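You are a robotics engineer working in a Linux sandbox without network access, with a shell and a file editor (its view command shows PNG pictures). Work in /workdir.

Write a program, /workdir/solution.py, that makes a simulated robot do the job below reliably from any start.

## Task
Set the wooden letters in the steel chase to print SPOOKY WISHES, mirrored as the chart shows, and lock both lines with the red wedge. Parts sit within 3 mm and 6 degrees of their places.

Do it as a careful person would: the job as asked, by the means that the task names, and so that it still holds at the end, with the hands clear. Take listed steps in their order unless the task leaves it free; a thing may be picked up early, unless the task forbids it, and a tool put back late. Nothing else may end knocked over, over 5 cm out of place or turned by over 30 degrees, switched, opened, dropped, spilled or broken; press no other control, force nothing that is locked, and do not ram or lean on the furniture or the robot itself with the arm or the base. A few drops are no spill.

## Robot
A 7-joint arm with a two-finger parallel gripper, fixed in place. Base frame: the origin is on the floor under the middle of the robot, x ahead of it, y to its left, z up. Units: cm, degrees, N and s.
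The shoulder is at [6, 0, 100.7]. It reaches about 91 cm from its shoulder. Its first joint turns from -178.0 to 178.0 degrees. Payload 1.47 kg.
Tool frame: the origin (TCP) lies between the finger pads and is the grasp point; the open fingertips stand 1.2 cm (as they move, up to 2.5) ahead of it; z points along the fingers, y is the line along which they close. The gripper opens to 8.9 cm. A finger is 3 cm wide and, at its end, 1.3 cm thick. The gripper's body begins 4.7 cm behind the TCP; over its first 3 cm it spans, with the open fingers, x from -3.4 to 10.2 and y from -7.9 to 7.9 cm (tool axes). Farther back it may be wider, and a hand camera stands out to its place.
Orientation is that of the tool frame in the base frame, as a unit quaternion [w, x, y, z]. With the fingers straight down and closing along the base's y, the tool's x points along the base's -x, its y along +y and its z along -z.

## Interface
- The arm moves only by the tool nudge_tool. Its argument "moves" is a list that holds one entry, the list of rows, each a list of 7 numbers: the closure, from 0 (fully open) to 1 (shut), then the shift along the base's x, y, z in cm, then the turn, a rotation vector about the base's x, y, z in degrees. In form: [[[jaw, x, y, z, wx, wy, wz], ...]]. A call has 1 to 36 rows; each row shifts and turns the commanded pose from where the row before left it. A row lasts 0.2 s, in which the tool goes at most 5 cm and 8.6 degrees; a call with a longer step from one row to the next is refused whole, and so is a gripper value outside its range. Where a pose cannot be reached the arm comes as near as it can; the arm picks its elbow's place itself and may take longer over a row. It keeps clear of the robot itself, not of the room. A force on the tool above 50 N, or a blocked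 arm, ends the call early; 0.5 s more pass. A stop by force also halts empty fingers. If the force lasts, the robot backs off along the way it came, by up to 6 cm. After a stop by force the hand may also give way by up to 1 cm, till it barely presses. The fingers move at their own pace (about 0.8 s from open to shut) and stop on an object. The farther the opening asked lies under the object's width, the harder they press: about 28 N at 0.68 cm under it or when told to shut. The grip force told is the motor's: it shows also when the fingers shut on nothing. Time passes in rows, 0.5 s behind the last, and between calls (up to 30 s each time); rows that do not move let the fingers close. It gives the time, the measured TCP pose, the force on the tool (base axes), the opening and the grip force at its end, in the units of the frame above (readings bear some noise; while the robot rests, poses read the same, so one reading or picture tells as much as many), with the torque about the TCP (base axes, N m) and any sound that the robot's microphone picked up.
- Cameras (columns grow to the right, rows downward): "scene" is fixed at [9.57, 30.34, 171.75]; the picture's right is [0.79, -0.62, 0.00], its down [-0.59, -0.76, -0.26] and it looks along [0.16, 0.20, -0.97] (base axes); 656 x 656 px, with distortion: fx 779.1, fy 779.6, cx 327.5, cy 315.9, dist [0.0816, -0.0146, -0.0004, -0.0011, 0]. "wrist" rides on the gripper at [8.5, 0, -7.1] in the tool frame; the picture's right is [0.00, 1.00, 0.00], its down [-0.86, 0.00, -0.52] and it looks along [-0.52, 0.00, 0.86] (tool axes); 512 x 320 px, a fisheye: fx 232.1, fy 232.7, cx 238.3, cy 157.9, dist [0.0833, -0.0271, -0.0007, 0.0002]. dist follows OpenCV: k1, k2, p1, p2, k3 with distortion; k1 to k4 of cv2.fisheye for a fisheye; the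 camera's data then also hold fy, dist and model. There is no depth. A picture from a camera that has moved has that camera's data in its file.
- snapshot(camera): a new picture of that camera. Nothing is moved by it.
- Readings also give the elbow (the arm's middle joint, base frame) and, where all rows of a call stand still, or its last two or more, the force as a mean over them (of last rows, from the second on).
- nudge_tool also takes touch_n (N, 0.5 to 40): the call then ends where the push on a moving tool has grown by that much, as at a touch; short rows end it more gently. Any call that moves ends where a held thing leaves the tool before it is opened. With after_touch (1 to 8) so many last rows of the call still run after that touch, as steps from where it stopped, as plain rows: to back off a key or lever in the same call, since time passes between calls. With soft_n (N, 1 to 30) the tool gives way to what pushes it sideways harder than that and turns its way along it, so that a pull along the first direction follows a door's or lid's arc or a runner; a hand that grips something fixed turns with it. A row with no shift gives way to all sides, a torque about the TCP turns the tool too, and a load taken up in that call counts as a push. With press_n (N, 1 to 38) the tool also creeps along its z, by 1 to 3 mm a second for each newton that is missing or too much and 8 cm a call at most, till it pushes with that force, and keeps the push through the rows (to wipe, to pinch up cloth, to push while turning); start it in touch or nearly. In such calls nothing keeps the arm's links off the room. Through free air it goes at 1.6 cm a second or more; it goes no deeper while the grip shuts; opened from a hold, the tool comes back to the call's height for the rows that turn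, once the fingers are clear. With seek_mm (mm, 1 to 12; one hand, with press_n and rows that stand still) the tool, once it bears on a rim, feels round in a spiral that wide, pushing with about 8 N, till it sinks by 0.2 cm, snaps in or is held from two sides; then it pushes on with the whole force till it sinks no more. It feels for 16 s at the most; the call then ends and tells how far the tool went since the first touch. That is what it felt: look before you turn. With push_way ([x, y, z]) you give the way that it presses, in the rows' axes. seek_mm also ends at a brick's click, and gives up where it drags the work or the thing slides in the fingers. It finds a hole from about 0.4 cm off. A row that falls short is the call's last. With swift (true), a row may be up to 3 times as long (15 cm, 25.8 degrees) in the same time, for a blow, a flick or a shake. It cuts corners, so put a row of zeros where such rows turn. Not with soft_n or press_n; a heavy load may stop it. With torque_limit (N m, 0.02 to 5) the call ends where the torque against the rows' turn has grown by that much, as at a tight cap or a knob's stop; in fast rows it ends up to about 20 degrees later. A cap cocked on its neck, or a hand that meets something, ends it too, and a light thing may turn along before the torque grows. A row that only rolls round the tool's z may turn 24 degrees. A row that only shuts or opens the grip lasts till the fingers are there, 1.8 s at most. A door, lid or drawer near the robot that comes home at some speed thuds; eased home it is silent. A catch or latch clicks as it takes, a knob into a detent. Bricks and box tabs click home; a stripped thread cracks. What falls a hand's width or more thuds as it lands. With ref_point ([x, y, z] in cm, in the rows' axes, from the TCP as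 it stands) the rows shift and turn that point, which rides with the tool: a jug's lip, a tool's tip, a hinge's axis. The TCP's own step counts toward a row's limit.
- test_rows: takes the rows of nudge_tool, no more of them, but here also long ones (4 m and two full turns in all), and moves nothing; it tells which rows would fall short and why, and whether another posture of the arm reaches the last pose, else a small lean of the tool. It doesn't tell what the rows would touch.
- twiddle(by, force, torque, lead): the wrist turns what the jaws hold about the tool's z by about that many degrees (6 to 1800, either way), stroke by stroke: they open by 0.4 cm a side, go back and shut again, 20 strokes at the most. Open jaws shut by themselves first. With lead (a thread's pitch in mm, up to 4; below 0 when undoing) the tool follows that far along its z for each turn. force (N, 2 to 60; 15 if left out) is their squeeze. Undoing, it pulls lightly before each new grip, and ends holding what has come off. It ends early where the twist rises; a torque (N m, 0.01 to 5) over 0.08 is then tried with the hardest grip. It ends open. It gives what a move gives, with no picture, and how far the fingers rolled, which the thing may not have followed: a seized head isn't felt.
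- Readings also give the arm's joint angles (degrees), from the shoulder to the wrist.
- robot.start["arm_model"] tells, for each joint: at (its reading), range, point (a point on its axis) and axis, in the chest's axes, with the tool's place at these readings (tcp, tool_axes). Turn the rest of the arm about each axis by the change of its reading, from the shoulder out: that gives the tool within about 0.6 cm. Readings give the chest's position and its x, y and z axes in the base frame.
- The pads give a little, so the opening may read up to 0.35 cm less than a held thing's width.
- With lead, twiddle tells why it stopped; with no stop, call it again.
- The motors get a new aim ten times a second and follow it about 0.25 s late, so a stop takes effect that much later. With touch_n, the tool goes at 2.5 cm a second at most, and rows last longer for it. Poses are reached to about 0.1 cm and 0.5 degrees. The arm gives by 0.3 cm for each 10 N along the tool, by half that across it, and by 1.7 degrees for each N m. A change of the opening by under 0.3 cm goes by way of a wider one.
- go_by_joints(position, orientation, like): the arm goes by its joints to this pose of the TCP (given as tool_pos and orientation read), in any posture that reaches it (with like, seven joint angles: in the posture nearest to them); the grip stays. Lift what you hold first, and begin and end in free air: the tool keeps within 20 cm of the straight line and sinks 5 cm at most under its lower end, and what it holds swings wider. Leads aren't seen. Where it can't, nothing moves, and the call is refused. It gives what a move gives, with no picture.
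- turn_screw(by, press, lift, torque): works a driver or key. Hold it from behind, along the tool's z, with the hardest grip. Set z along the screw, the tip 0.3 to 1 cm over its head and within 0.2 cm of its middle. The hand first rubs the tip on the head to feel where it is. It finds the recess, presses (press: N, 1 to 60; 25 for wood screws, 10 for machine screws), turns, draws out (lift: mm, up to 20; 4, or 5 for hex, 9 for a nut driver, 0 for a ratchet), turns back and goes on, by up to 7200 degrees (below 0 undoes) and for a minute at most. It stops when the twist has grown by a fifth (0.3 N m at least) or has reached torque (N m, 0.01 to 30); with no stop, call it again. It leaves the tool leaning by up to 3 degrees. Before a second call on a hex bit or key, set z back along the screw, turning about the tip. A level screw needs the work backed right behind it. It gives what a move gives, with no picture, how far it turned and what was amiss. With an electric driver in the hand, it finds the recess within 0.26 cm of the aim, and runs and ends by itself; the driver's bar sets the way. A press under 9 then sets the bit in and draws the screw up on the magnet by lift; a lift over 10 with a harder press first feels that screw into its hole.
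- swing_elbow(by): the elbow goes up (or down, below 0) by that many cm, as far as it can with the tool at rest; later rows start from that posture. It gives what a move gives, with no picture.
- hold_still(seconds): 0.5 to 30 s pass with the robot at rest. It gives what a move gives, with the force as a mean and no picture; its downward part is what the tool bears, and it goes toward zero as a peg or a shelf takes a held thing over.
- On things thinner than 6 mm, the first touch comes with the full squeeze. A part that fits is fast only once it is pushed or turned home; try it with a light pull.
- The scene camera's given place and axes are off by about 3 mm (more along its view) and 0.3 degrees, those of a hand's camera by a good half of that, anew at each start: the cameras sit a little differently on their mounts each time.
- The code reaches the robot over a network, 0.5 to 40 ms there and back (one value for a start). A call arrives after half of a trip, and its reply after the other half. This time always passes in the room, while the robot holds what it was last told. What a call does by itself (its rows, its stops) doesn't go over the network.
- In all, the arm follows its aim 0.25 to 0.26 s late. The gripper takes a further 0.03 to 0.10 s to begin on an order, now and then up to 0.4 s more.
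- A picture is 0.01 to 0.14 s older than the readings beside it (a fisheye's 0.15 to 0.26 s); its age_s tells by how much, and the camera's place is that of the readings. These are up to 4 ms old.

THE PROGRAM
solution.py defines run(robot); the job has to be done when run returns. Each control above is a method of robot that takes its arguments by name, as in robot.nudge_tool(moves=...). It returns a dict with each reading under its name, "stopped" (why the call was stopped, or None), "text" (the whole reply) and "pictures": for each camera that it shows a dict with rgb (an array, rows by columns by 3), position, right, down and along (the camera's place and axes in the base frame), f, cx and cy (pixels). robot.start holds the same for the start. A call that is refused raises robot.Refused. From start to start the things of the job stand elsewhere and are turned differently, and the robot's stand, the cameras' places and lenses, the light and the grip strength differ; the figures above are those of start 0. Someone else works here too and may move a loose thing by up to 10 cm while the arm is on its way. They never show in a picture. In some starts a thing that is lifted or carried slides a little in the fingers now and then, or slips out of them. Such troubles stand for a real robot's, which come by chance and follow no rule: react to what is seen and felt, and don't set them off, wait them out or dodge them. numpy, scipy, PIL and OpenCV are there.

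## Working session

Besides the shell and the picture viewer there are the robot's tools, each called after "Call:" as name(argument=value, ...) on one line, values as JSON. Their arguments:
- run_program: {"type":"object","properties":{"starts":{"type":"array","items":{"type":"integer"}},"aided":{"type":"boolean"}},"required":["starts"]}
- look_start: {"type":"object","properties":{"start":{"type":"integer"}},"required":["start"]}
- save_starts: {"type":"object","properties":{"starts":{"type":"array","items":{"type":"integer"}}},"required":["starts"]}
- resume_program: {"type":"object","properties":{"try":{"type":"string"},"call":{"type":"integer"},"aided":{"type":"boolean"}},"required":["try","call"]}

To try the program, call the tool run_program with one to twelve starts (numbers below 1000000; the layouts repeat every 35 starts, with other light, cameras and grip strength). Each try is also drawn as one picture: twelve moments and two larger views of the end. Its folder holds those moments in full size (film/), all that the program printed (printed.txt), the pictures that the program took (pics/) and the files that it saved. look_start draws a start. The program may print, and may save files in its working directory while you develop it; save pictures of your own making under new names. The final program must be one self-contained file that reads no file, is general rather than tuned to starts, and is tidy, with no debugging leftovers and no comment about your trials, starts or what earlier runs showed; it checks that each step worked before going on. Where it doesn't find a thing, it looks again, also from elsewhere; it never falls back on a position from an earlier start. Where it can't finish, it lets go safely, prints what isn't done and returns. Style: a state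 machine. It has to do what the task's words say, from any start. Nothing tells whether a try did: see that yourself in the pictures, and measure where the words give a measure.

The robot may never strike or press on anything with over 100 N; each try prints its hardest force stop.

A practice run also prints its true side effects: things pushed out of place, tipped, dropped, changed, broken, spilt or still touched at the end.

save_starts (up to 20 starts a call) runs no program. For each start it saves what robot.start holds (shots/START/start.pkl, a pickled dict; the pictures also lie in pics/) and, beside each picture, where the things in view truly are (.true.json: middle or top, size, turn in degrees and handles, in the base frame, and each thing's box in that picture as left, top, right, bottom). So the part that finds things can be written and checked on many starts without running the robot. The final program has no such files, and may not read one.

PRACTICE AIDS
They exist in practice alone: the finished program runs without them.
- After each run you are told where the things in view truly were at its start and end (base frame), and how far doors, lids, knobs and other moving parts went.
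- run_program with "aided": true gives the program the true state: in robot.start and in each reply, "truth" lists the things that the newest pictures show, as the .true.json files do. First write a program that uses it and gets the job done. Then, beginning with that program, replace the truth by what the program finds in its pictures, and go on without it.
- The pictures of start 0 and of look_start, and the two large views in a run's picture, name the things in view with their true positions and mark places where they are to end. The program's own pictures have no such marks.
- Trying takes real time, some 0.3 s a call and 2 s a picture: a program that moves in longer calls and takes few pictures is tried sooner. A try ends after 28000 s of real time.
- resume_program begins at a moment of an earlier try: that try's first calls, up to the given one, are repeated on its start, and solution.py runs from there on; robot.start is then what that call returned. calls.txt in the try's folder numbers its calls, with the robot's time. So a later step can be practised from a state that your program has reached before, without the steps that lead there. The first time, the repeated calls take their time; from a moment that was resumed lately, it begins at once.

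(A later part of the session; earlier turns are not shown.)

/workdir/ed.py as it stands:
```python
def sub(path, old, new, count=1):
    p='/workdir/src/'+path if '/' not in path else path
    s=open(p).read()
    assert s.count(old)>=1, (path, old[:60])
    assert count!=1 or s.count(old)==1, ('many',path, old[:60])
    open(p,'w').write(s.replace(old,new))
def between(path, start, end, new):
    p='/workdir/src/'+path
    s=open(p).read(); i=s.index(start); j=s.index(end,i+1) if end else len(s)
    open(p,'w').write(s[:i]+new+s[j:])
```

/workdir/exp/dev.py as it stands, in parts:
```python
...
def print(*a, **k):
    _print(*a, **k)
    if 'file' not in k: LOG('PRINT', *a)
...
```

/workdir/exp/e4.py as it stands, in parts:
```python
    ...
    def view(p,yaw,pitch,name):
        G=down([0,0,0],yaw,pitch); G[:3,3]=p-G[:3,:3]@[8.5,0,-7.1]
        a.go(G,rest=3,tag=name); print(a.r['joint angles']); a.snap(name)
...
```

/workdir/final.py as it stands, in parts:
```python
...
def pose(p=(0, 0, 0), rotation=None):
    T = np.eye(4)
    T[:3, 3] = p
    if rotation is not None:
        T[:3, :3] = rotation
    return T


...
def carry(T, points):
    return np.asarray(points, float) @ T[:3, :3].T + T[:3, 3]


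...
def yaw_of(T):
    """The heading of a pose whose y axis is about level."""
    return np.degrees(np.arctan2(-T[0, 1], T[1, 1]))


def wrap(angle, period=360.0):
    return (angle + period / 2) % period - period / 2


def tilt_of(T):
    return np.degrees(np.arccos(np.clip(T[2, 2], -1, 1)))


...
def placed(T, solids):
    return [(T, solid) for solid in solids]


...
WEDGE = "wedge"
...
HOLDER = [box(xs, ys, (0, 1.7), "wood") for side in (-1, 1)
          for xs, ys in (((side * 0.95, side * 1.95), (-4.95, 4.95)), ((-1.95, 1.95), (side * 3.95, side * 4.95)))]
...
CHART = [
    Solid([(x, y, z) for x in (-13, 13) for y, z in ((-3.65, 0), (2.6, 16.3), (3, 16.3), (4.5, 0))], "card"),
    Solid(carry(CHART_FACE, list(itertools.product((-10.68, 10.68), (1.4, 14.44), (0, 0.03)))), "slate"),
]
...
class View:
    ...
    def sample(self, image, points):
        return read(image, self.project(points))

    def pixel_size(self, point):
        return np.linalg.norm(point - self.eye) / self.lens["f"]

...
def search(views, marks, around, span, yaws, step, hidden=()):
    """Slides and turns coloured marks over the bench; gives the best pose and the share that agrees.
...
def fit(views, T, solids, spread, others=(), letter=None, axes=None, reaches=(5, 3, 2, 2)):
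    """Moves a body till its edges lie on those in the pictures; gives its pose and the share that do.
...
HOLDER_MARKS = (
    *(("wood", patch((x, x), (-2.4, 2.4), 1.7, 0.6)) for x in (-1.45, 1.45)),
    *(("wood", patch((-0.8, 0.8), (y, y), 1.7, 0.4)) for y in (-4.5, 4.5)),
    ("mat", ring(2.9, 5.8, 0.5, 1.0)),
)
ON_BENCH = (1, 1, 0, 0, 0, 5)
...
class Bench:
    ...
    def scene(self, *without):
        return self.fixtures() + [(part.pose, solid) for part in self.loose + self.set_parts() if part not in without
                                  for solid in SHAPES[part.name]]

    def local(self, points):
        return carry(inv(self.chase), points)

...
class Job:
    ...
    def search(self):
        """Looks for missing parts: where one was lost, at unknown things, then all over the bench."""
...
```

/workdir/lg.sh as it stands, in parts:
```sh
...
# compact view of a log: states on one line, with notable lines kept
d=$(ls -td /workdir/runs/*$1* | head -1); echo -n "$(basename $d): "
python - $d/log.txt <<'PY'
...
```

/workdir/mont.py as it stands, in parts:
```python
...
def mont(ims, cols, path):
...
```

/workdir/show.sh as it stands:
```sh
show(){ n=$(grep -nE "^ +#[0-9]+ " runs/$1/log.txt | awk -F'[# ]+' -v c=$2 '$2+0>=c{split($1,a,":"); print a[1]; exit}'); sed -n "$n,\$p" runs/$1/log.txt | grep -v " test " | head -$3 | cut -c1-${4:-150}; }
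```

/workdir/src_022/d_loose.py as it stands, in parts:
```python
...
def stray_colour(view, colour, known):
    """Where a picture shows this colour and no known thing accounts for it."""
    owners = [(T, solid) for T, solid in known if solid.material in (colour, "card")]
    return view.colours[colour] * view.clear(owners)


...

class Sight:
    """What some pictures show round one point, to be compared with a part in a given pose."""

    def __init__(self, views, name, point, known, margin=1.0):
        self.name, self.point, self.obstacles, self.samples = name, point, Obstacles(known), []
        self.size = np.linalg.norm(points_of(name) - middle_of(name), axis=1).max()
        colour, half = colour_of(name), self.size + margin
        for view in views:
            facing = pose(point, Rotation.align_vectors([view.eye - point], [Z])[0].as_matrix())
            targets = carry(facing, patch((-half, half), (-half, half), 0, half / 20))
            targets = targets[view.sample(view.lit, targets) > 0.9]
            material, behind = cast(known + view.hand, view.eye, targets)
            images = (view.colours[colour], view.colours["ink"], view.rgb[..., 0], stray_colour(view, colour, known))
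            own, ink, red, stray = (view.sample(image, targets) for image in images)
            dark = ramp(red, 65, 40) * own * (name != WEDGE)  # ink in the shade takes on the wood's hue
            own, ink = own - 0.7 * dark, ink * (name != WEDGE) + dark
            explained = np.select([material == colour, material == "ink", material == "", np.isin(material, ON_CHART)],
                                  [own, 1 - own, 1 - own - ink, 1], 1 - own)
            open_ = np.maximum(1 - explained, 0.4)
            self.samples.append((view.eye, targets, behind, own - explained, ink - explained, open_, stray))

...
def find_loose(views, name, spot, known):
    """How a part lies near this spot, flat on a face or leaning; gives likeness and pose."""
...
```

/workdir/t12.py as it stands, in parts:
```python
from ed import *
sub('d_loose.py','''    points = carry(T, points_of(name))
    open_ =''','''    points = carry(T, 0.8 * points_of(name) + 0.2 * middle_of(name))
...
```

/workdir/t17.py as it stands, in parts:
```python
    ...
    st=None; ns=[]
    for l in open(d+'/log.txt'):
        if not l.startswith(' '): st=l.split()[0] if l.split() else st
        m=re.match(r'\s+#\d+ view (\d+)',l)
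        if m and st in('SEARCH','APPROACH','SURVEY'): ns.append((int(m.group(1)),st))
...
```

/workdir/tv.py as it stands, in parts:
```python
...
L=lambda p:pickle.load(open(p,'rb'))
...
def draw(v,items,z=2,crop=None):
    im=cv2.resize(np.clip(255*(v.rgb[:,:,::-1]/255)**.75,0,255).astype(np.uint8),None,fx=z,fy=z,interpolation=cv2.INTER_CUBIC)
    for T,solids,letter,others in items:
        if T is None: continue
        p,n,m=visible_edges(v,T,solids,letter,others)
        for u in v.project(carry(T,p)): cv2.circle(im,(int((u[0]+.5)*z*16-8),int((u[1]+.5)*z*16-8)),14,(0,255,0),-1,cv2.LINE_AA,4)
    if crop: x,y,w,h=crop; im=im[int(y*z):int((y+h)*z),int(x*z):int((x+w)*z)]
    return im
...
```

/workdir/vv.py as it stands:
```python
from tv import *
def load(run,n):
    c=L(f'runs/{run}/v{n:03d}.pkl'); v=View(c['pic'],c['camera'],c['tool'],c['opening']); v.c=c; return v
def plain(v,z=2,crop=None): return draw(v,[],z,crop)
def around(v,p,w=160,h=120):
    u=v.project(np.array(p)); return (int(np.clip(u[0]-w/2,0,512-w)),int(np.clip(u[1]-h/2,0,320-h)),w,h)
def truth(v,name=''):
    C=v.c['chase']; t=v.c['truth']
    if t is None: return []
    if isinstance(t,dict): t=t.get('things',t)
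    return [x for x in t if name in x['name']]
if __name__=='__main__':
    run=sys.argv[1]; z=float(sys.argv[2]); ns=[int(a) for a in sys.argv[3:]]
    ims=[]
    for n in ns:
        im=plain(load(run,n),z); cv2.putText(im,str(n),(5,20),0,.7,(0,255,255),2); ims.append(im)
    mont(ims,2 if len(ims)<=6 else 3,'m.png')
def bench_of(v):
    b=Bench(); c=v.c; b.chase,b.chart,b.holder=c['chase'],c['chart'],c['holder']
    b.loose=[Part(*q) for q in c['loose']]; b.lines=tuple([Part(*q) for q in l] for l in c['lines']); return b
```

```bash
cd /workdir && rm -rf runs/*/pics; for s in 1 4 46 52 25; do ./lg.sh 023_start$s\$ 2>/dev/null | head -c 0; done; sed -i 's|runs/\*$1\*|runs/*$1|' lg.sh; for s in 1 4 46 52 25; do ./lg.sh 023_start$s; echo; done
```

```text
023_start1: [wedge] sea[wedge 0.85 err 0.0 t0/0] stu #50 S [0.90S f0.014]|10 <<#64 DROP [5.5  2.55 9.58]>> sea[S 0.14 err 5.7 t0/180][S] sea[S 0.17 err 5.3 t0/180][S] stu #209 S [0.93S f0.001]|20 i(0.05) P|0 #249 O [0.88O]|0 <<#263 DROP [9.38 2.3  7.93]>> sea[S 0.15 err 5.9 t0/180][S] sea[S 0.15 err 5.2 t0/180][S] #372 O [0.86O]|0 i(0.59) clo(-0.04) O|0 K|0 Y|10 W|0* I|0 stu #517 S [0.92S f0.001]|30 i(0.06) #537 H [0.84H]|0 i(-0.03) #557 E [0.91E]|0 i i(-0.03) sea[S 0.16 err 5.0 t0/180][S] sea[S 0.15 err 5.2 t0/180][S] <<#682 no way was found to fetch S>> <<#683 Not finished. Set so far: SPOOKY / WISHE; the wedge is not in.>> <<#683 time 1098 calls 683 views 155>>

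023_start4: [wedge] sea[wedge 0.86 err 0.1 t0/0] stu #42 S [0.94S f0.005]|0 i(0.77) clo(0.02) #73 P [0.94P]x20>mat set P|0 #110 O [0.90O]|10 <<#119 grasp: the fingers met something on the way down to O>> rec sea #124 O [0.83O]|10 <<#138 DROP [5.52 1.98 8.29]>> sea[O 0.79 err 0.2 t180/180] #162 O |135>mat set sea[O 0.74 err 0.1 t90/90] #200 O |70>mat set O|10 #239 O [0.87O]|10 {#250 451s n5  [24.45  2.36  6.87]  row 5: SLIP; the com} <<#250 grasp: stopped>> rec sea #255 O [0.89O]|10 {#266 469s n5  [23.65  1.4   6.83]  row 5: SLIP; the com} <<#266 grasp: stopped>> rec sea #271 O [0.85O]|10 {#282 487s n5  [22.86  1.93  6.78]  row 5: SLIP; the com} <<#282 grasp: stopped>> rec sea O|10 K|10 #328 Y [0.95Y]|10 i(0.61) clo(-0.04) W|0 I|0 stu #405 S [0.90S f0.013]|0 <<#419 DROP [7.71 2.48 8.11]>> sea[S 0.75 err 0.0 t90/90] #444 S |90>mat set sea[S 0.73 err 0.1 t90/90] #481 S |70>mat set stu #503 S [0.95S f0.004]|0 i(1.34) clo(0.04) H|0 #555 E [0.92E]|0 <<#569 DROP [11.62 -3.33  8.07] ya>> sea E|0 stu S|20 #626 wedge x10 i(-0.06) <<#650 DONE>> <<#650 time 1071 calls 650 views 94>>

023_start46: [wedge] sea[wedge 0.84 err 0.1 t0/0] stu S|0 #62 P [0.94P]|0 <<#76 DROP [3.36 2.6  6.81]>> #77 P [0.00S f0.000][0.65K] <<#86 approach: P is not where it was seen>> rec #87 P [0.84P][0.75I] <<#96 approach: P is not where it was seen>> rec sea[P 0.57 err 0.1 t90/90] #125 P x30>mat set unw <<#203 unwind: there is no clear way for the hand>> rec sea P|0 unw O|0* O|0 #275 K [0.91K]|0 <<#289 DROP [-3.03  2.46  7.06] ya>> sea[K 0.69 err 0.2 t91/90] #311 K |90>mat set sea[K 0.77 err 0.1 t90/90] #348 K |70>mat set unw K|0 #388 Y [0.97Y]x0>mat set Y|0 #426 W [0.95W]x10 {#437 650s n5  [29.53 11.2   6.82]  row 5: SLIP; the com} <<#437 grasp: stopped>> rec sea W|0* #463 I [0.92I]|30 <<#477 DROP [ 2.94 -2.32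  7.25] ya>> sea[I 0.11 err 7.7 t90/56][I] sea[I 0.65 err 0.1 t56/56] #562 I x70>mat set unw I|0 stu S|20 #628 H [0.90H]x20 i*(2.30) clo(-0.07) #667 E [0.90E]|0 <<#681 DROP [-3.6  -2.13  7.  ] ya>> sea[E 0.58 err 0.1 t41/40] #702 E x30>mat set E|0 stu S|0 #768 wedge x0 i(-0.06) <<#792 DONE>> <<#792 time 1220 calls 792 views 115>>

023_start52: [wedge] sea[wedge 0.87 err 0.1 t0/0] stu S|0* P|10 #83 O [0.84O]|20 i(0.19) O|0* K|10 Y|10 W|0 I|0 stu #210 S [0.95S f0.014]|0 <<#224 DROP [ 0.37 -2.45  6.74] ya>> sea stu #234 S [0.93S f0.024]|0 <<#247 DROP [ 0.45 -2.23  7.46] ya>> sea stu S|0 H|0 #298 E [0.91E]x0 i(2.22) clo(-0.08) stu S|0 #364 wedge |0 <<#378 DROP [-6.14  0.24  9.53] ya>> sea[wedge 0.87 err 0.2 t0/0] #400 wedge |0 <<#414 DROP [-6.16  0.09  8.47] ya>> sea[wedge 0.86 err 0.1 t13/13] #438 wedge x0>mat set #455 wedge x0 i che <<#488 check: not seen in place: wedge>> rec sea[wedge 0.83 err 0.1 t10/10] #511 wedge x0>mat set #528 wedge x0 i(-0.10) <<#550 DONE>> <<#550 time 887 calls 550 views 86>>

023_start25: [wedge] sea[wedge 0.85 err 0.0 t0/0] stu #42 S [0.93S f0.012]x0 <<#56 DROP [13.91  2.35  7.1 ] ya>> sea[S 0.64 err 0.1 t0/0] stu #83 S [0.94S f0.007]x0 i*(-0.00) #104 P [0.95P]x30>mat set #121 P [0.96P]x0 i*(2.07) clo(0.07) O|10* #173 O [0.91O][0.92O]|10 <<#192 DROP [9.15 2.95 9.78]>> sea #197 O [0.87O]x30>mat set sea O|10 K|0* #267 Y [0.96Y]x10>mat set Y|0 W|0 #326 I [0.95I][0.95I]|0 i(0.11) stu S|0 #375 H [0.00S f0.000][0.94H]x20 i*(2.32) clo(-0.07) E|0* stu #440 S [0.96S f0.011]x60>mat set S|0 #481 wedge |0 {#494 818s n33  [10.68  0.54  9.45]  row 20: SLIP; the c} <<#494 bring: stopped>> rec sea[wedge 0.83 err 0.1 t0/0] #516 wedge |0 <<#530 DROP [4.84 0.33 9.45]>> sea[wedge 0.84 err 0.1 t0/0] #552 wedge |0 {#565 955s n23  [ 9.39  0.76 10.87]  row 7: SLIP; the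 co} <<#565 bring: real stop>> rec sea[wedge 0.81 err 0.1 t0/0] #588 wedge |0 i(-0.04) <<#612 DONE>> <<#612 time 1033 calls 612 views 92>>
```

```bash
cd /workdir && . ./show.sh; show 023_start1 64 150 150 | grep "view\|find_loose\|PRINT" | cut -c1-130 | head -24 | tr '\n' ' '; python vv.py 023_start1 1.1 14 15 16 17 18 19
```

```text
PRINT DROP [5.5  2.55 9.58] yaw 0 PRINT bring: x     #69 view 13      #73 view 14      #77 view 15      #81 view 16      #85 view 17        find_loose S 0.14 err 5.7 t0/180 | [ 14.06 -13.86  -0.  ] yaw 92.9 tilt 0 spot [35.48462044565421, 41.38125376852051, 76.399     #89 view 18      #93 view 19      #97 view 20      #101 view 21      #105 view 22      #109 view 23      #113 view 24      #117 view 25      #121 view 26      #125 view 27      #129 view 28      #133 view 29      #137 view 30      #141 view 31      #145 view 32      #149 view 33  
```

View /workdir/m.png

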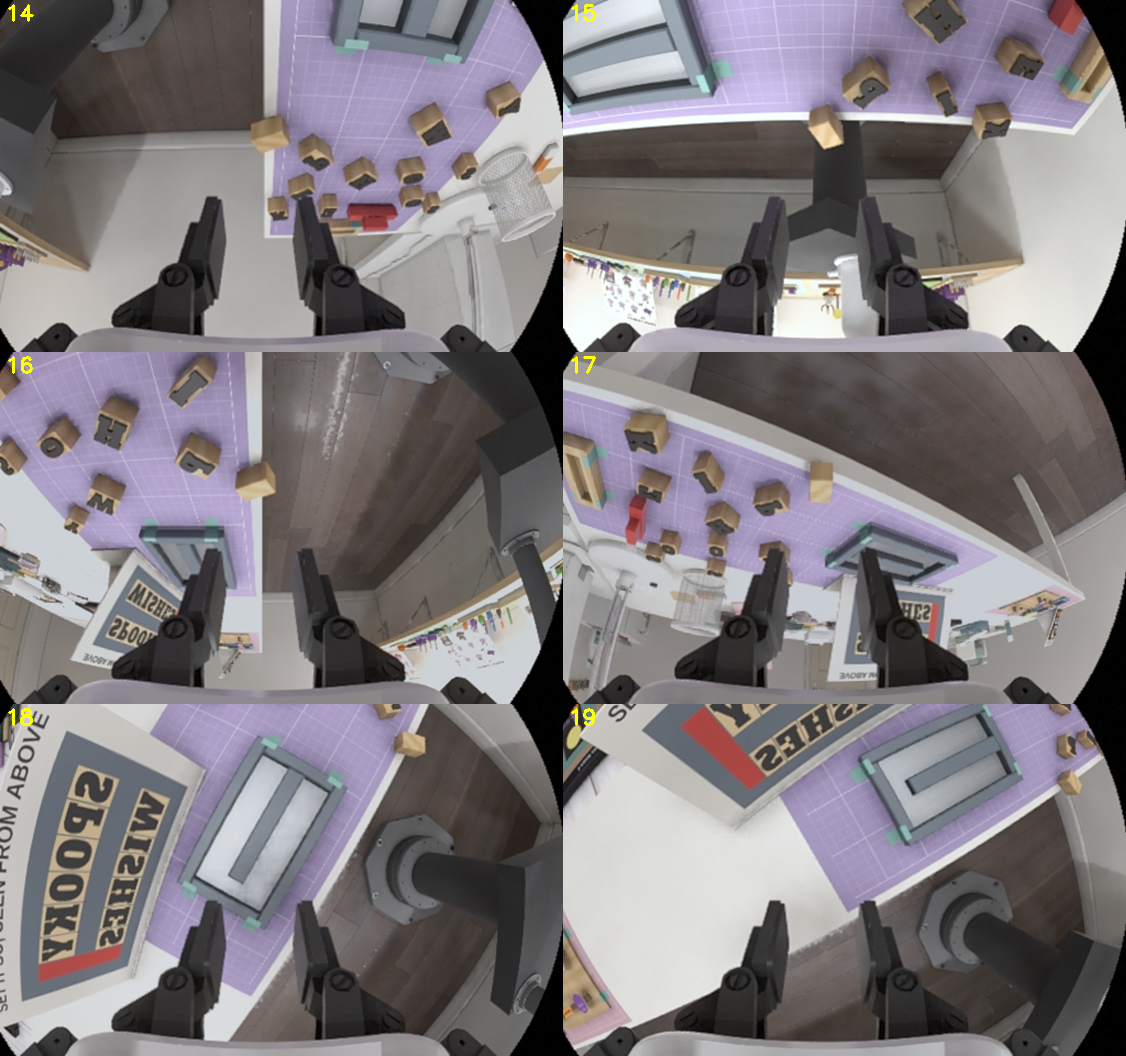

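```bash
cd /workdir && cat > e1.py <<'EOF'
from ed import *
sub('d_loose.py','''class Sight:''','''def backdrop(view, point):
    """The dark areas of a picture that are too large for a part at this point, such as the floor."""
    size = int(1.8 / view.pixel_size(point)) * 2 + 1
    dark = cv2.medianBlur(np.uint8(view.rgb[..., 0] < 105), 7)
    return cv2.morphologyEx(dark, cv2.MORPH_OPEN, cv2.getStructuringElement(cv2.MORPH_ELLIPSE, (size, size)))


class Sight:''')
sub('d_loose.py','''            images = (view.colours[colour], view.colours["ink"], view.rgb[..., 0], stray_colour(view, colour, known))
            own, ink, red, stray = (view.sample(image, targets) for image in images)
''','''            images = (view.colours[colour], view.colours["ink"], view.rgb[..., 0], stray_colour(view, colour, known))
            near = np.where(material == "", 1 - view.sample(backdrop(view, point), targets), 1)
            own, ink, red, stray = (view.sample(image, targets) * near for image in images)
''')
EOF
python e1.py; cat > t18.py <<'EOF'
from vv import *
import re
def cases(pat):
    for d in sorted(glob.glob('runs/'+pat)):
        ns=[]
        for l in open(d+'/log.txt'):
            m=re.match(r'\s+#\d+ view (\d+)',l)
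            if m: ns.append(int(m.group(1)))
            if 'find_loose' in l: yield d[5:],ns[-4:],l.split()[1],np.array(eval(l[l.index('spot')+5:])),' '.join(l.split('|')[0].split()[2:])
if __name__=='__main__':
  C=[c for c in cases(sys.argv[2]) if c[2]!=WEDGE or len(sys.argv)>3]
  for run,ns,name,spot,old in C[int(sys.argv[1])::2]:
    vs=[load(run,n) for n in ns]; b=bench_of(vs[-1]); l,T=find_loose(vs,name,spot,b.scene()); c=carry(T,Z*(2 if name==WEDGE else 1.15))
    t=[x for v in vs for x in truth(v,'wedge' if name==WEDGE else 'letter '+name.lower())]
    x=min(t,key=lambda x:np.linalg.norm(x['centre']-c)) if t else dict(centre=c+99,tilt=-1)
    print(run[:3],run[9:],ns[-1],name,old,'-> %.2f err %.1f t%.0f'%(l,np.linalg.norm(x['centre']-c),tilt_of(T)),flush=True)
EOF
(timeout 560 python t18.py 0 '02[23]_*' > a.txt 2>&1 & timeout 560 python t18.py 1 '02[23]_*' > b.txt 2>&1; wait); cat a.txt b.txt | sort
```

```text
022 1 23 O 0.73 err 0.1 t0/0 -> 0.73 err 0.1 t0
022 4 47 O 0.18 err 6.4 t0/90 -> 0.74 err 0.0 t90
022 4 59 O 0.58 err 0.1 t90/90 -> 0.60 err 0.1 t90
022 50 22 O 0.74 err 0.1 t90/90 -> 0.61 err 0.1 t90
022 50 55 W 0.81 err 0.1 t90/90 -> 0.70 err 0.1 t90
023 1 128 S 0.16 err 5.0 t0/180 -> 0.80 err 0.2 t180
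023 1 143 S 0.15 err 5.2 t0/180 -> 0.82 err 0.2 t180
023 1 17 S 0.14 err 5.7 t0/180 -> 0.85 err 0.2 t180
023 1 35 S 0.17 err 5.3 t0/180 -> 0.84 err 0.2 t180
023 1 63 S 0.15 err 5.9 t0/180 -> 0.84 err 0.2 t180
023 1 79 S 0.15 err 5.2 t0/180 -> 0.81 err 0.2 t180
023 22 17 S 0.73 err 0.2 t180/180 -> 0.53 err 0.2 t180
023 22 23 S 0.79 err 0.0 t90/90 -> 0.79 err 0.0 t90
023 22 67 E 0.84 err 0.1 t90/90 -> 0.75 err 0.1 t90
023 22 73 E 0.73 err 0.1 t90/90 -> 0.77 err 0.1 t90
023 25 17 S 0.64 err 0.1 t0/0 -> 0.64 err 0.1 t0
023 4 27 O 0.79 err 0.2 t180/180 -> 0.79 err 0.2 t180
023 4 33 O 0.74 err 0.1 t90/90 -> 0.74 err 0.1 t90
023 4 66 S 0.75 err 0.0 t90/90 -> 0.75 err 0.1 t90
023 4 72 S 0.73 err 0.1 t90/90 -> 0.65 err 0.1 t90
023 46 104 E 0.58 err 0.1 t41/40 -> 0.58 err 0.1 t41
023 46 26 P 0.57 err 0.1 t90/90 -> 0.57 err 0.1 t90
023 46 43 K 0.69 err 0.2 t91/90 -> 0.69 err 0.2 t91
023 46 49 K 0.77 err 0.1 t90/90 -> 0.77 err 0.1 t90
023 46 68 I 0.11 err 7.7 t90/56 -> 0.49 err 0.1 t55
023 46 84 I 0.65 err 0.1 t56/56 -> 0.65 err 0.1 t56
```

```bash
cd /workdir && . ./show.sh; show 023_start52 455 32 165 | grep -v "^CHOOSE\|^RECOVER\|^SEARCH"; show 023_start46 138 16 165;  grep -c " test " runs/023_start46/log.txt; grep " test " runs/023_start46/log.txt | sed -n '5,8p' | cut -c1-200
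```

```text
    #455 724s n7  [14.52  1.98  8.06] yaw -56.4 tilt 180 F [ 0. -0. -1.] op 1.62 J [ 2 -2 48  1]  
  plan wedge [14.37  2.06  0.  ] yaw -146.3 tilt 0 | G [0.   0.   5.04] yaw -90.0 tilt 0.0 op 2.6 | goal [-6.17 -0.    0.5 ] yaw 0.0 tilt 0 True cpu 0.3
APPROACH wedge
    #457 726s n1  [14.52  1.97  8.05] yaw -56.4 tilt 180 F [0. 1. 1.] op 2.6 J [ 2 -2 48  1]  
    #459 728s n6  [14.29  2.03  8.01] yaw -56.4 tilt 180 F [ 0.  1. -1.] op 2.6 J [ 2 -2 48  2]  
    #460 view 72 
  plan wedge [14.73  1.9   0.  ] yaw -146.6 tilt 0 | G [0.   0.   5.04] yaw -90.0 tilt 0.0 op 2.6 | goal [-6.17 -0.    0.5 ] yaw 0.0 tilt 0 True cpu 3.4
GRASP wedge
    #461 733s n6  [14.83  2.    8.15] yaw -56.4 tilt 180 F [-0. -1. -0.] op 2.6 J [ 2 -2 48  1]  
    #462 735s n9 5 [14.57  2.1   4.86] yaw -56.4 tilt 180 F [1. 0. 0.] op 2.6 J [ 2 -2 44  1]  
    #463 736s n1  [14.58  2.11  4.88] yaw -56.4 tilt 180 F [ 0.  0. -0.] op 1.21 J [ 2 -2 44  1]  
    #464 738s n5  [14.66  1.94  7.97] yaw -56.4 tilt 180 F [-1. -0. -0.] op 1.21 J [ 3 -2 48  1]  
BRING wedge
    #466 741s n13  [-6.26 -0.15  8.18] yaw -90.0 tilt 180 F [ 0. -1.  0.] op 1.21 J [ 1 -1 64 50]  
INSERT wedge
    #467 view 73 
    #468 742s n2  [-6.21 -0.09  8.27] yaw -90.0 tilt 180 F [-0.  0. -0.] op 1.21 J [ 1 -1 65 50]  
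    #469 745s n14 3 [-6.25  0.24  6.7 ] yaw -90.0 tilt 180 F [ 0. -0.  1.] op 1.21 J [ 1 -1 63 50] stopped in row 11: the force on the tool changed by as much as was
    #470 748s n13 20 [-6.45  0.13  6.26] yaw -89.9 tilt 179 F [ 1. -3. 10.] op 1.21 J [ 1 -1 62 50]  
RELEASE wedge
    #471 750s n1  [-6.5   0.16  6.24] yaw -89.9 tilt 179 F [-0.  0.  0.] op 1.61 J [ 1 -1 62 50]  
    #472 751s n7  [-6.12  0.06  8.34] yaw -89.9 tilt 180 F [-1. -0. -0.] op 1.61 J [ 1 -1 65 50]  
CHECK wedge
    #475 754s n9  [ 0.59 -5.17 13.01] yaw -90.2 tilt 158 F [ 0. -0.  0.] op 1.61 J [ -8 -24  39  71]  
    #476 view 74 
    #479 760s n15  [-4.62 -1.2  14.78] yaw -30.1 tilt 172 F [-0. -0. -0.] op 1.61 J [12 -7 56 -7]  
    #480 view 75 
    #483 767s n21  [-8.78 -4.17 14.11] yaw 60.1 tilt 155 F [ 0. -1.  0.] op 1.61 J [ 15 -37  75 -75]  
    #484 view 76 
    #487 772s n11  [-4.29 -4.25 14.04] yaw 119.8 tilt 155 F [ 0.  0. -1.] op 1.61 J [  29  -42   33 -127]  
    #488 view 77 
    #139 252s n17  [23.44  4.88  6.33] yaw -87.3 tilt 165 F [-0. -1.  1.] op 1.96 J [  51  137  -87 -157]  
SET_DOWN P
    #140 253s n2  [23.37  4.93  6.21] yaw -87.3 tilt 165 F [-1.  0.  0.] op 1.96 J [  51  137  -87 -157]  
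    #141 256s n15 4 [23.45  4.72  3.37] yaw -87.3 tilt 165 F [ 0. -0.  1.] op 1.96 J [  50  136  -84 -157]  
    #142 257s n1  [23.45  4.72  3.37] yaw -87.3 tilt 165 F [0. 0. 0.] op 2.38 J [  50  136  -84 -157]  
    #143 259s n7  [23.39  4.81  6.37] yaw -87.3 tilt 165 F [ 0. -0.  0.] op 2.38 J [  52  136  -87 -157]  
CHOOSE P
  plan P [23.59  1.77 -0.  ] yaw 2.5 tilt 0 | G [0.   3.37 2.24] yaw -90.0 tilt 30.0 op 3.4 | goal [23.49  2.28  0.35] yaw 2.5 tilt 15 False cpu 0.0
UNWIND P
PRINT unwind: there is no clear way for the hand
RECOVER P
    #204 265s n7  [23.23  4.83  9.4 ] yaw -87.3 tilt 165 F [-0. -0. -0.] op 2.38 J [  53  137  -90 -157]  
CHOOSE 
SEARCH 
    #207 268s n11  [23.5  -3.71 15.43] yaw -90.0 tilt 158 F [ 1.  0. -1.] op 2.38 J [  87  162  -33 -158]  
    #208 view 28 
63
    #148 test row 1, 2, 3 (row 1: joint 6, 7 at its end (1 is at the shoulder); short by 18.5 cm and 0.0 degrees; another posture of the arm reaches the l
    #149 test row 2, 3 (row 2: joint 6, 7 at its end (1 is at the shoulder); short by 18.6 cm and 0.0 degrees; another posture of the arm reaches the last
    #150 test row 2, 3 (row 2: joint 5, 6, 7 at its end (1 is at the shoulder); short by 8.6 cm and 0.0 degrees; another posture of the arm reaches the la
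    #151 test row 1, 2, 3 (row 1: joint 6, 7 at its end (1 is at the shoulder); short by 18.5 cm and 0.0 degrees; another posture of the arm reaches the l
```

```bash
cd /workdir && cat > t.py <<'EOF'
from vv import *
ims=[]
for n in (72,73,74,75,83,84):
    v=load('023_start52',n); b=bench_of(v); t=truth(v,'wedge')
    p=t[0]['centre'] if t else v.tool[:3,3]
    im=plain(v,2.5,around(v,p,170,140)); cv2.putText(im,str(n),(5,20),0,.7,(0,255,255),2); ims.append(im)
    print(n,[(b.local(np.array(x['centre'])),round(wrap(x['yaw']-yaw_of(b.chase))),x['tilt']) for x in t],b.local(v.tool[:3,3]),' '.join('%s%.2f'%(x['name'].split()[1],b.local(np.array(x['centre']))[0]) for x in truth(v,'letter') if b.local(np.array(x['centre']))[0]<-3))
mont(ims,3,'m.png')
EOF
python t.py
```

```text
72 [(array([14.55,  2.14,  2.  ]), -146, 0)] [14.27  2.14  7.98] y-4.26 s-4.39
73 [(array([-6.24,  0.13,  5.3 ]), -180, 1)] [-6.27 -0.05  8.2 ] y-4.26 s-4.39
74 [(array([-6.21,  0.3 ,  3.1 ]), -178, 10)] [ 0.6  -5.12 12.96] y-4.16 s-4.29
75 [(array([-6.31,  0.23,  3.1 ]), -178, 10)] [-4.6  -1.15 14.75] y-4.26 s-4.39
83 [(array([-6.2 ,  0.39,  3.1 ]), -178, 10)] [-6.25 -0.12  9.  ] y-4.15 s-4.30
84 [(array([14.39,  6.49,  2.  ]), -149, 0)] [14.55  6.42  8.07] y-4.15 s-4.30
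```

View /workdir/m.png

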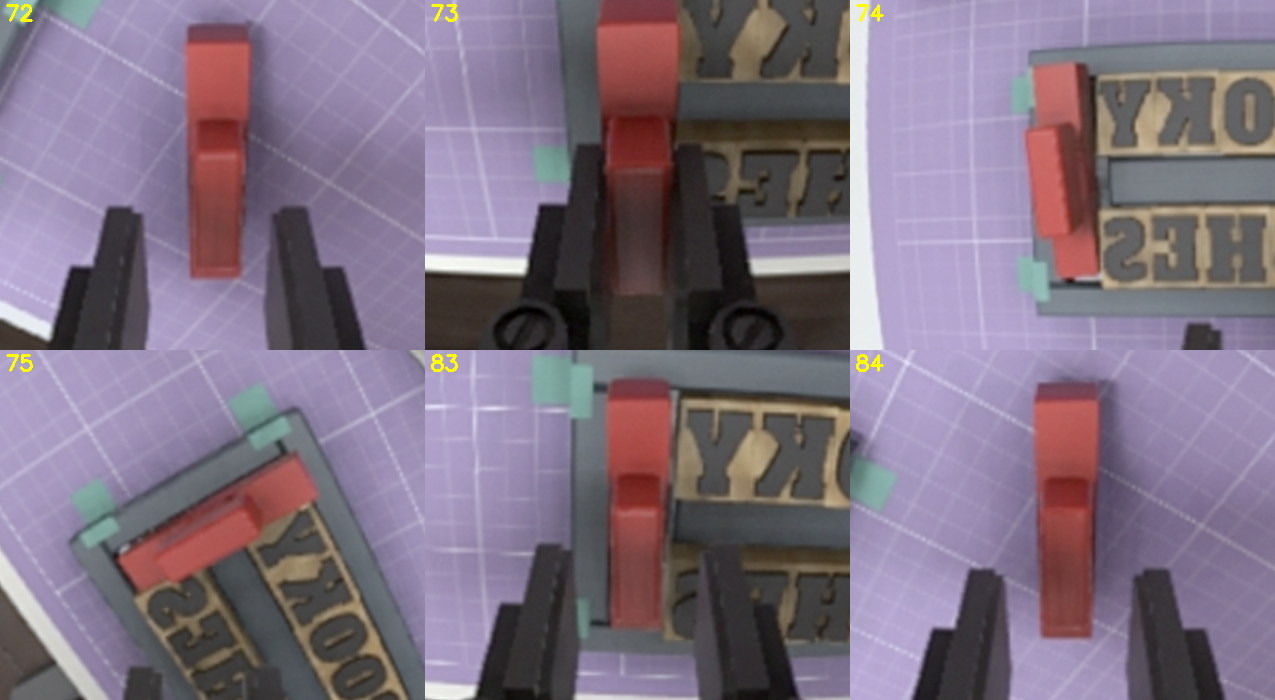

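```bash
cd /workdir && . ./show.sh; grep "loose\|missing" runs/023_start46/log.txt | grep -v find_ | head -3 | cut -c1-330; show 023_start46 76 40 130 | grep "plan\|view\|read_b"; cat > t.py <<'EOF'
from vv import *
for n in range(9,20):
    v=load('023_start46',n); b=bench_of(v)
    print(n,[(p.name,b.local(p.middle)[:2].round(1).tolist(),round(p.trust,2)) for p in b.loose if p.name in 'PKIEH'])
EOF
python t.py | cut -c1-220
```

```text
  loose W[29. 12.]0/0.84 P[25.  2.]0/0.83 S[31.  6.]0/0.85 O[21. -5.]0/0.82 H[34. 14.]0/0.82 Y[43.  3.]0/0.81 S[23.  7.]0/0.84 O[14. -4.]0/0.80 S[12.  1.]0/0.81 I[20. 14.]0/0.82 E[17.  5.]0/0.83 P[41.  5.]0/0.67 P[41.  2.]0/0.66 K[35. -5.]0/0.84 missing ['wedge']
  loose W[30. 12.]0/0.84 P[25.  2.]0/0.84 S[32.  6.]0/0.85 O[21. -5.]0/0.82 H[35. 13.]0/0.87 Y[44.  3.]0/0.85 S[23.  7.]0/0.85 O[14. -4.]0/0.80 S[12.  1.]0/0.81 I[20. 14.]0/0.82 E[17.  5.]0/0.83 P[41.  5.]0/0.67 P[41.  2.]0/0.66 K[35. -5.]0/0.84 wedge[43. 12.]0/0.00 missing []
  loose W[29. 12.]0/0.84 O[21. -5.]0/0.86 H[35. 14.]0/0.85 Y[43.  4.]0/0.86 S[23.  8.]0/0.83 O[14. -3.]0/0.87 S[12.  1.]0/0.87 I[20. 14.]0/0.89 E[17.  5.]0/0.85 K[35. -5.]0/0.82 wedge[43. 12.]0/0.00 P[4. 2.]90/0.00 missing []
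  plan P [41.18  5.05 -0.  ] yaw -13.2 tilt 0 | G [-0.61  0.43  4.22] yaw -35.0 tilt 10.0 op 4.8 | goal [32.5  5.  -0. ] yaw -98.2
    #82 view 16 
      read_block 0.00 S [42.03  5.09 -0.  ] yaw 6.7 tilt 0 flip 0.000
    #86 view 17 
      read_block 0.65 K [41.71  5.2  -0.  ] yaw -27.3 tilt 0 flip 0.647
  plan P [41.33  2.05 -0.  ] yaw -29.1 tilt 0 | G [ 0.   -0.38  4.41] yaw -90.0 tilt 20.0 op 2.7 | goal [32.5  2.  -0. ] yaw -8.7 
    #92 view 18 
      read_block 0.84 P [42.19  2.05 -0.  ] yaw -29.2 tilt 0 flip 0.838
    #96 view 19 
      read_block 0.75 I [41.94  2.   -0.  ] yaw -2.8 tilt 0 flip 0.015
    #101 view 20 
    #105 view 21 
    #109 view 22 
9 [('P', [24.6, 1.8], np.float64(0.83)), ('H', [34.4, 13.5], np.float64(0.88)), ('I', [20.2, 14.1], np.float64(0.82)), ('E', [17.4, 4.6], np.float64(0.83)), ('P', [41.2, 4.7], np.float64(0.67)), ('P', [41.3, 1.7], np.flo
10 [('P', [24.9, 1.7], np.float64(0.84)), ('H', [34.7, 13.3], np.float64(0.87)), ('I', [20.2, 14.1], np.float64(0.82)), ('E', [17.4, 4.6], np.float64(0.83)), ('P', [41.2, 4.7], np.float64(0.67)), ('P', [41.3, 1.7], np.fl
11 [('P', [24.9, 1.7], np.float64(0.84)), ('H', [34.7, 13.3], np.float64(0.87)), ('I', [20.2, 14.1], np.float64(0.82)), ('E', [17.4, 4.6], np.float64(0.83)), ('P', [41.2, 4.7], np.float64(0.67)), ('P', [41.3, 1.7], np.fl
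12 [('P', [24.8, 1.8], np.float64(0.87)), ('H', [34.7, 13.3], np.float64(0.87)), ('I', [20.4, 14.0], np.float64(0.86)), ('E', [17.4, 4.6], np.float64(0.83)), ('P', [41.2, 4.7], np.float64(0.67)), ('P', [41.3, 1.7], np.fl
13 [('P', [24.7, 1.7], np.float64(0.89)), ('H', [34.7, 13.3], np.float64(0.87)), ('I', [20.4, 13.9], np.float64(0.89)), ('E', [17.4, 4.6], np.float64(0.83)), ('P', [41.2, 4.7], np.float64(0.67)), ('P', [41.3, 1.7], np.fl
14 [('P', [24.6, 2.0], np.float64(0.89)), ('H', [34.7, 13.5], np.float64(0.87)), ('I', [20.4, 14.2], np.float64(0.89)), ('E', [17.4, 4.9], np.float64(0.83)), ('P', [41.1, 4.9], np.float64(0.67)), ('P', [41.3, 1.9], np.fl
15 [('P', [24.7, 2.1], np.float64(0.89)), ('H', [34.7, 13.6], np.float64(0.87)), ('I', [20.4, 14.3], np.float64(0.89)), ('E', [17.4, 5.0], np.float64(0.83)), ('P', [41.2, 5.1], np.float64(0.67)), ('P', [41.3, 2.0], np.fl
16 [('H', [34.7, 13.6], np.float64(0.87)), ('I', [20.4, 14.3], np.float64(0.89)), ('E', [17.5, 5.0], np.float64(0.86)), ('P', [41.2, 5.1], np.float64(0.67)), ('P', [41.3, 2.0], np.float64(0.66)), ('K', [34.9, -4.7], np.f
17 [('H', [34.7, 13.6], np.float64(0.87)), ('I', [20.4, 14.3], np.float64(0.89)), ('E', [17.5, 5.0], np.float64(0.86)), ('P', [41.2, 5.1], np.float64(0.67)), ('P', [41.3, 2.0], np.float64(0.66)), ('K', [34.9, -4.7], np.f
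18 [('H', [34.7, 13.6], np.float64(0.87)), ('I', [20.4, 14.3], np.float64(0.89)), ('E', [17.5, 5.0], np.float64(0.86)), ('P', [41.3, 2.0], np.float64(0.66)), ('K', [34.9, -4.5], np.float64(0.82))]
19 [('H', [34.5, 13.9], np.float64(0.84)), ('I', [20.4, 14.3], np.float64(0.89)), ('E', [17.5, 5.0], np.float64(0.86)), ('P', [41.3, 2.0], np.float64(0.66)), ('K', [34.9, -4.5], np.float64(0.82))]
```

```bash
cd /workdir && cat > t.py <<'EOF'
from vv import *
import glob
for d in sorted(glob.glob('runs/02[123]_*')):
    run=d[5:]; vs=[load(run,n) for n in range(3,12)]
    k=next(i for i,v in enumerate(vs) if v.c['holder'] is not None) if any(v.c['holder'] is not None for v in vs) else None
    b=bench_of(vs[-1]); W=L('world010.pkl'); H=W[int(run.split('start')[1])%35][2]
    print(run,k,None if b.holder is None else b.local(b.holder[:3,3]),b.local(H[:3,3]),end=' | ')
vs=[load('023_start46',n) for n in range(3,7)]; b=bench_of(vs[-1])
T,score=search(vs,HOLDER_MARKS,b.chase@pose(X*25),24,range(0,180,6),.4,placed(b.chart,CHART)); T2,share=fit(vs,T,HOLDER,ON_BENCH,reaches=(8,5,3,2)); print('\n',b.local(T[:3,3]),score,b.local(T2[:3,3]),share)
mont([draw(v,[(T2,HOLDER,None,[])],1.3) for v in vs],2,'m.png')
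EOF
python t.py
```

```text
021_start15 4 [39.56  1.41 -0.  ] [39.43  1.43  0.  ] | 021_start32 4 [39.47  1.72 -0.  ] [39.47  1.84  0.  ] | 021_start5 4 [39.41  1.73 -0.  ] [39.44  1.73 -0.  ] | Traceback (most recent call last):
  File "/workdir/t.py", line 6, in <module>
    b=bench_of(vs[-1]); W=L('world010.pkl'); H=W[int(run.split('start')[1])%35][2]
                                               ~^^^^^^^^^^^^^^^^^^^^^^^^^^^^^^^
KeyError: 9
```

View /workdir/m.png

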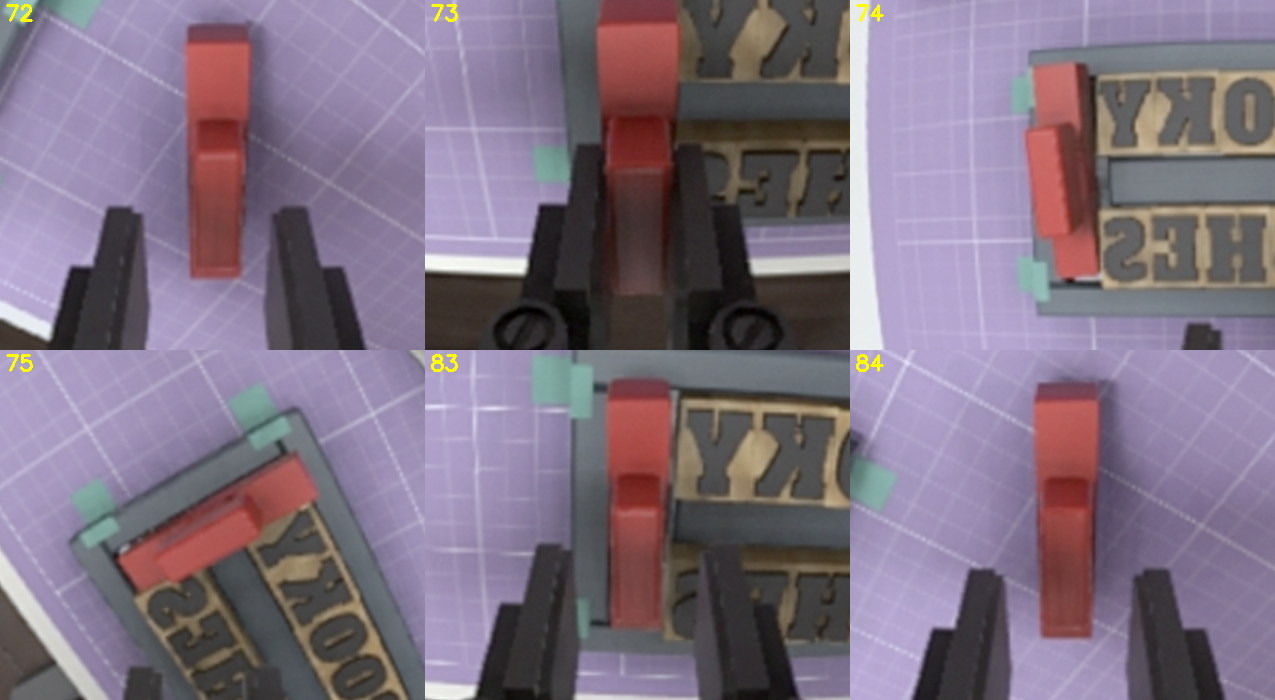

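```bash
cd /workdir && sed -i 's/; W=L(.world010.pkl.).*$//; s/,b.local(H\[:3,3\]),end/,end/' t.py && python t.py
```

```text
021_start15 4 [39.56  1.41 -0.  ] | 021_start32 4 [39.47  1.72 -0.  ] | 021_start5 4 [39.41  1.73 -0.  ] | 021_start9 4 [39.53  1.76  0.  ] | 022_start1 4 [39.49  1.71 -0.  ] | 022_start22 4 [39.47  1.47 -0.  ] | 022_start25 4 [39.52  1.53 -0.  ] | 022_start3 4 [39.59  1.68 -0.  ] | 022_start4 4 [39.47  1.61 -0.  ] | 022_start50 4 [39.62  1.56 -0.  ] | 023_start1 4 [39.51  1.71 -0.  ] | 023_start22 4 [39.51  1.54 -0.  ] | 023_start25 4 [39.57  1.43 -0.  ] | 023_start4 4 [39.49  1.56 -0.  ] | 023_start46 4 [39.41  1.63 -0.  ] | 023_start52 4 [39.5   1.68 -0.  ] | 
 [39.4  1.6  0. ] 0.9001898765563965 [39.41  1.63 -0.  ] 0.7367021276595744
```

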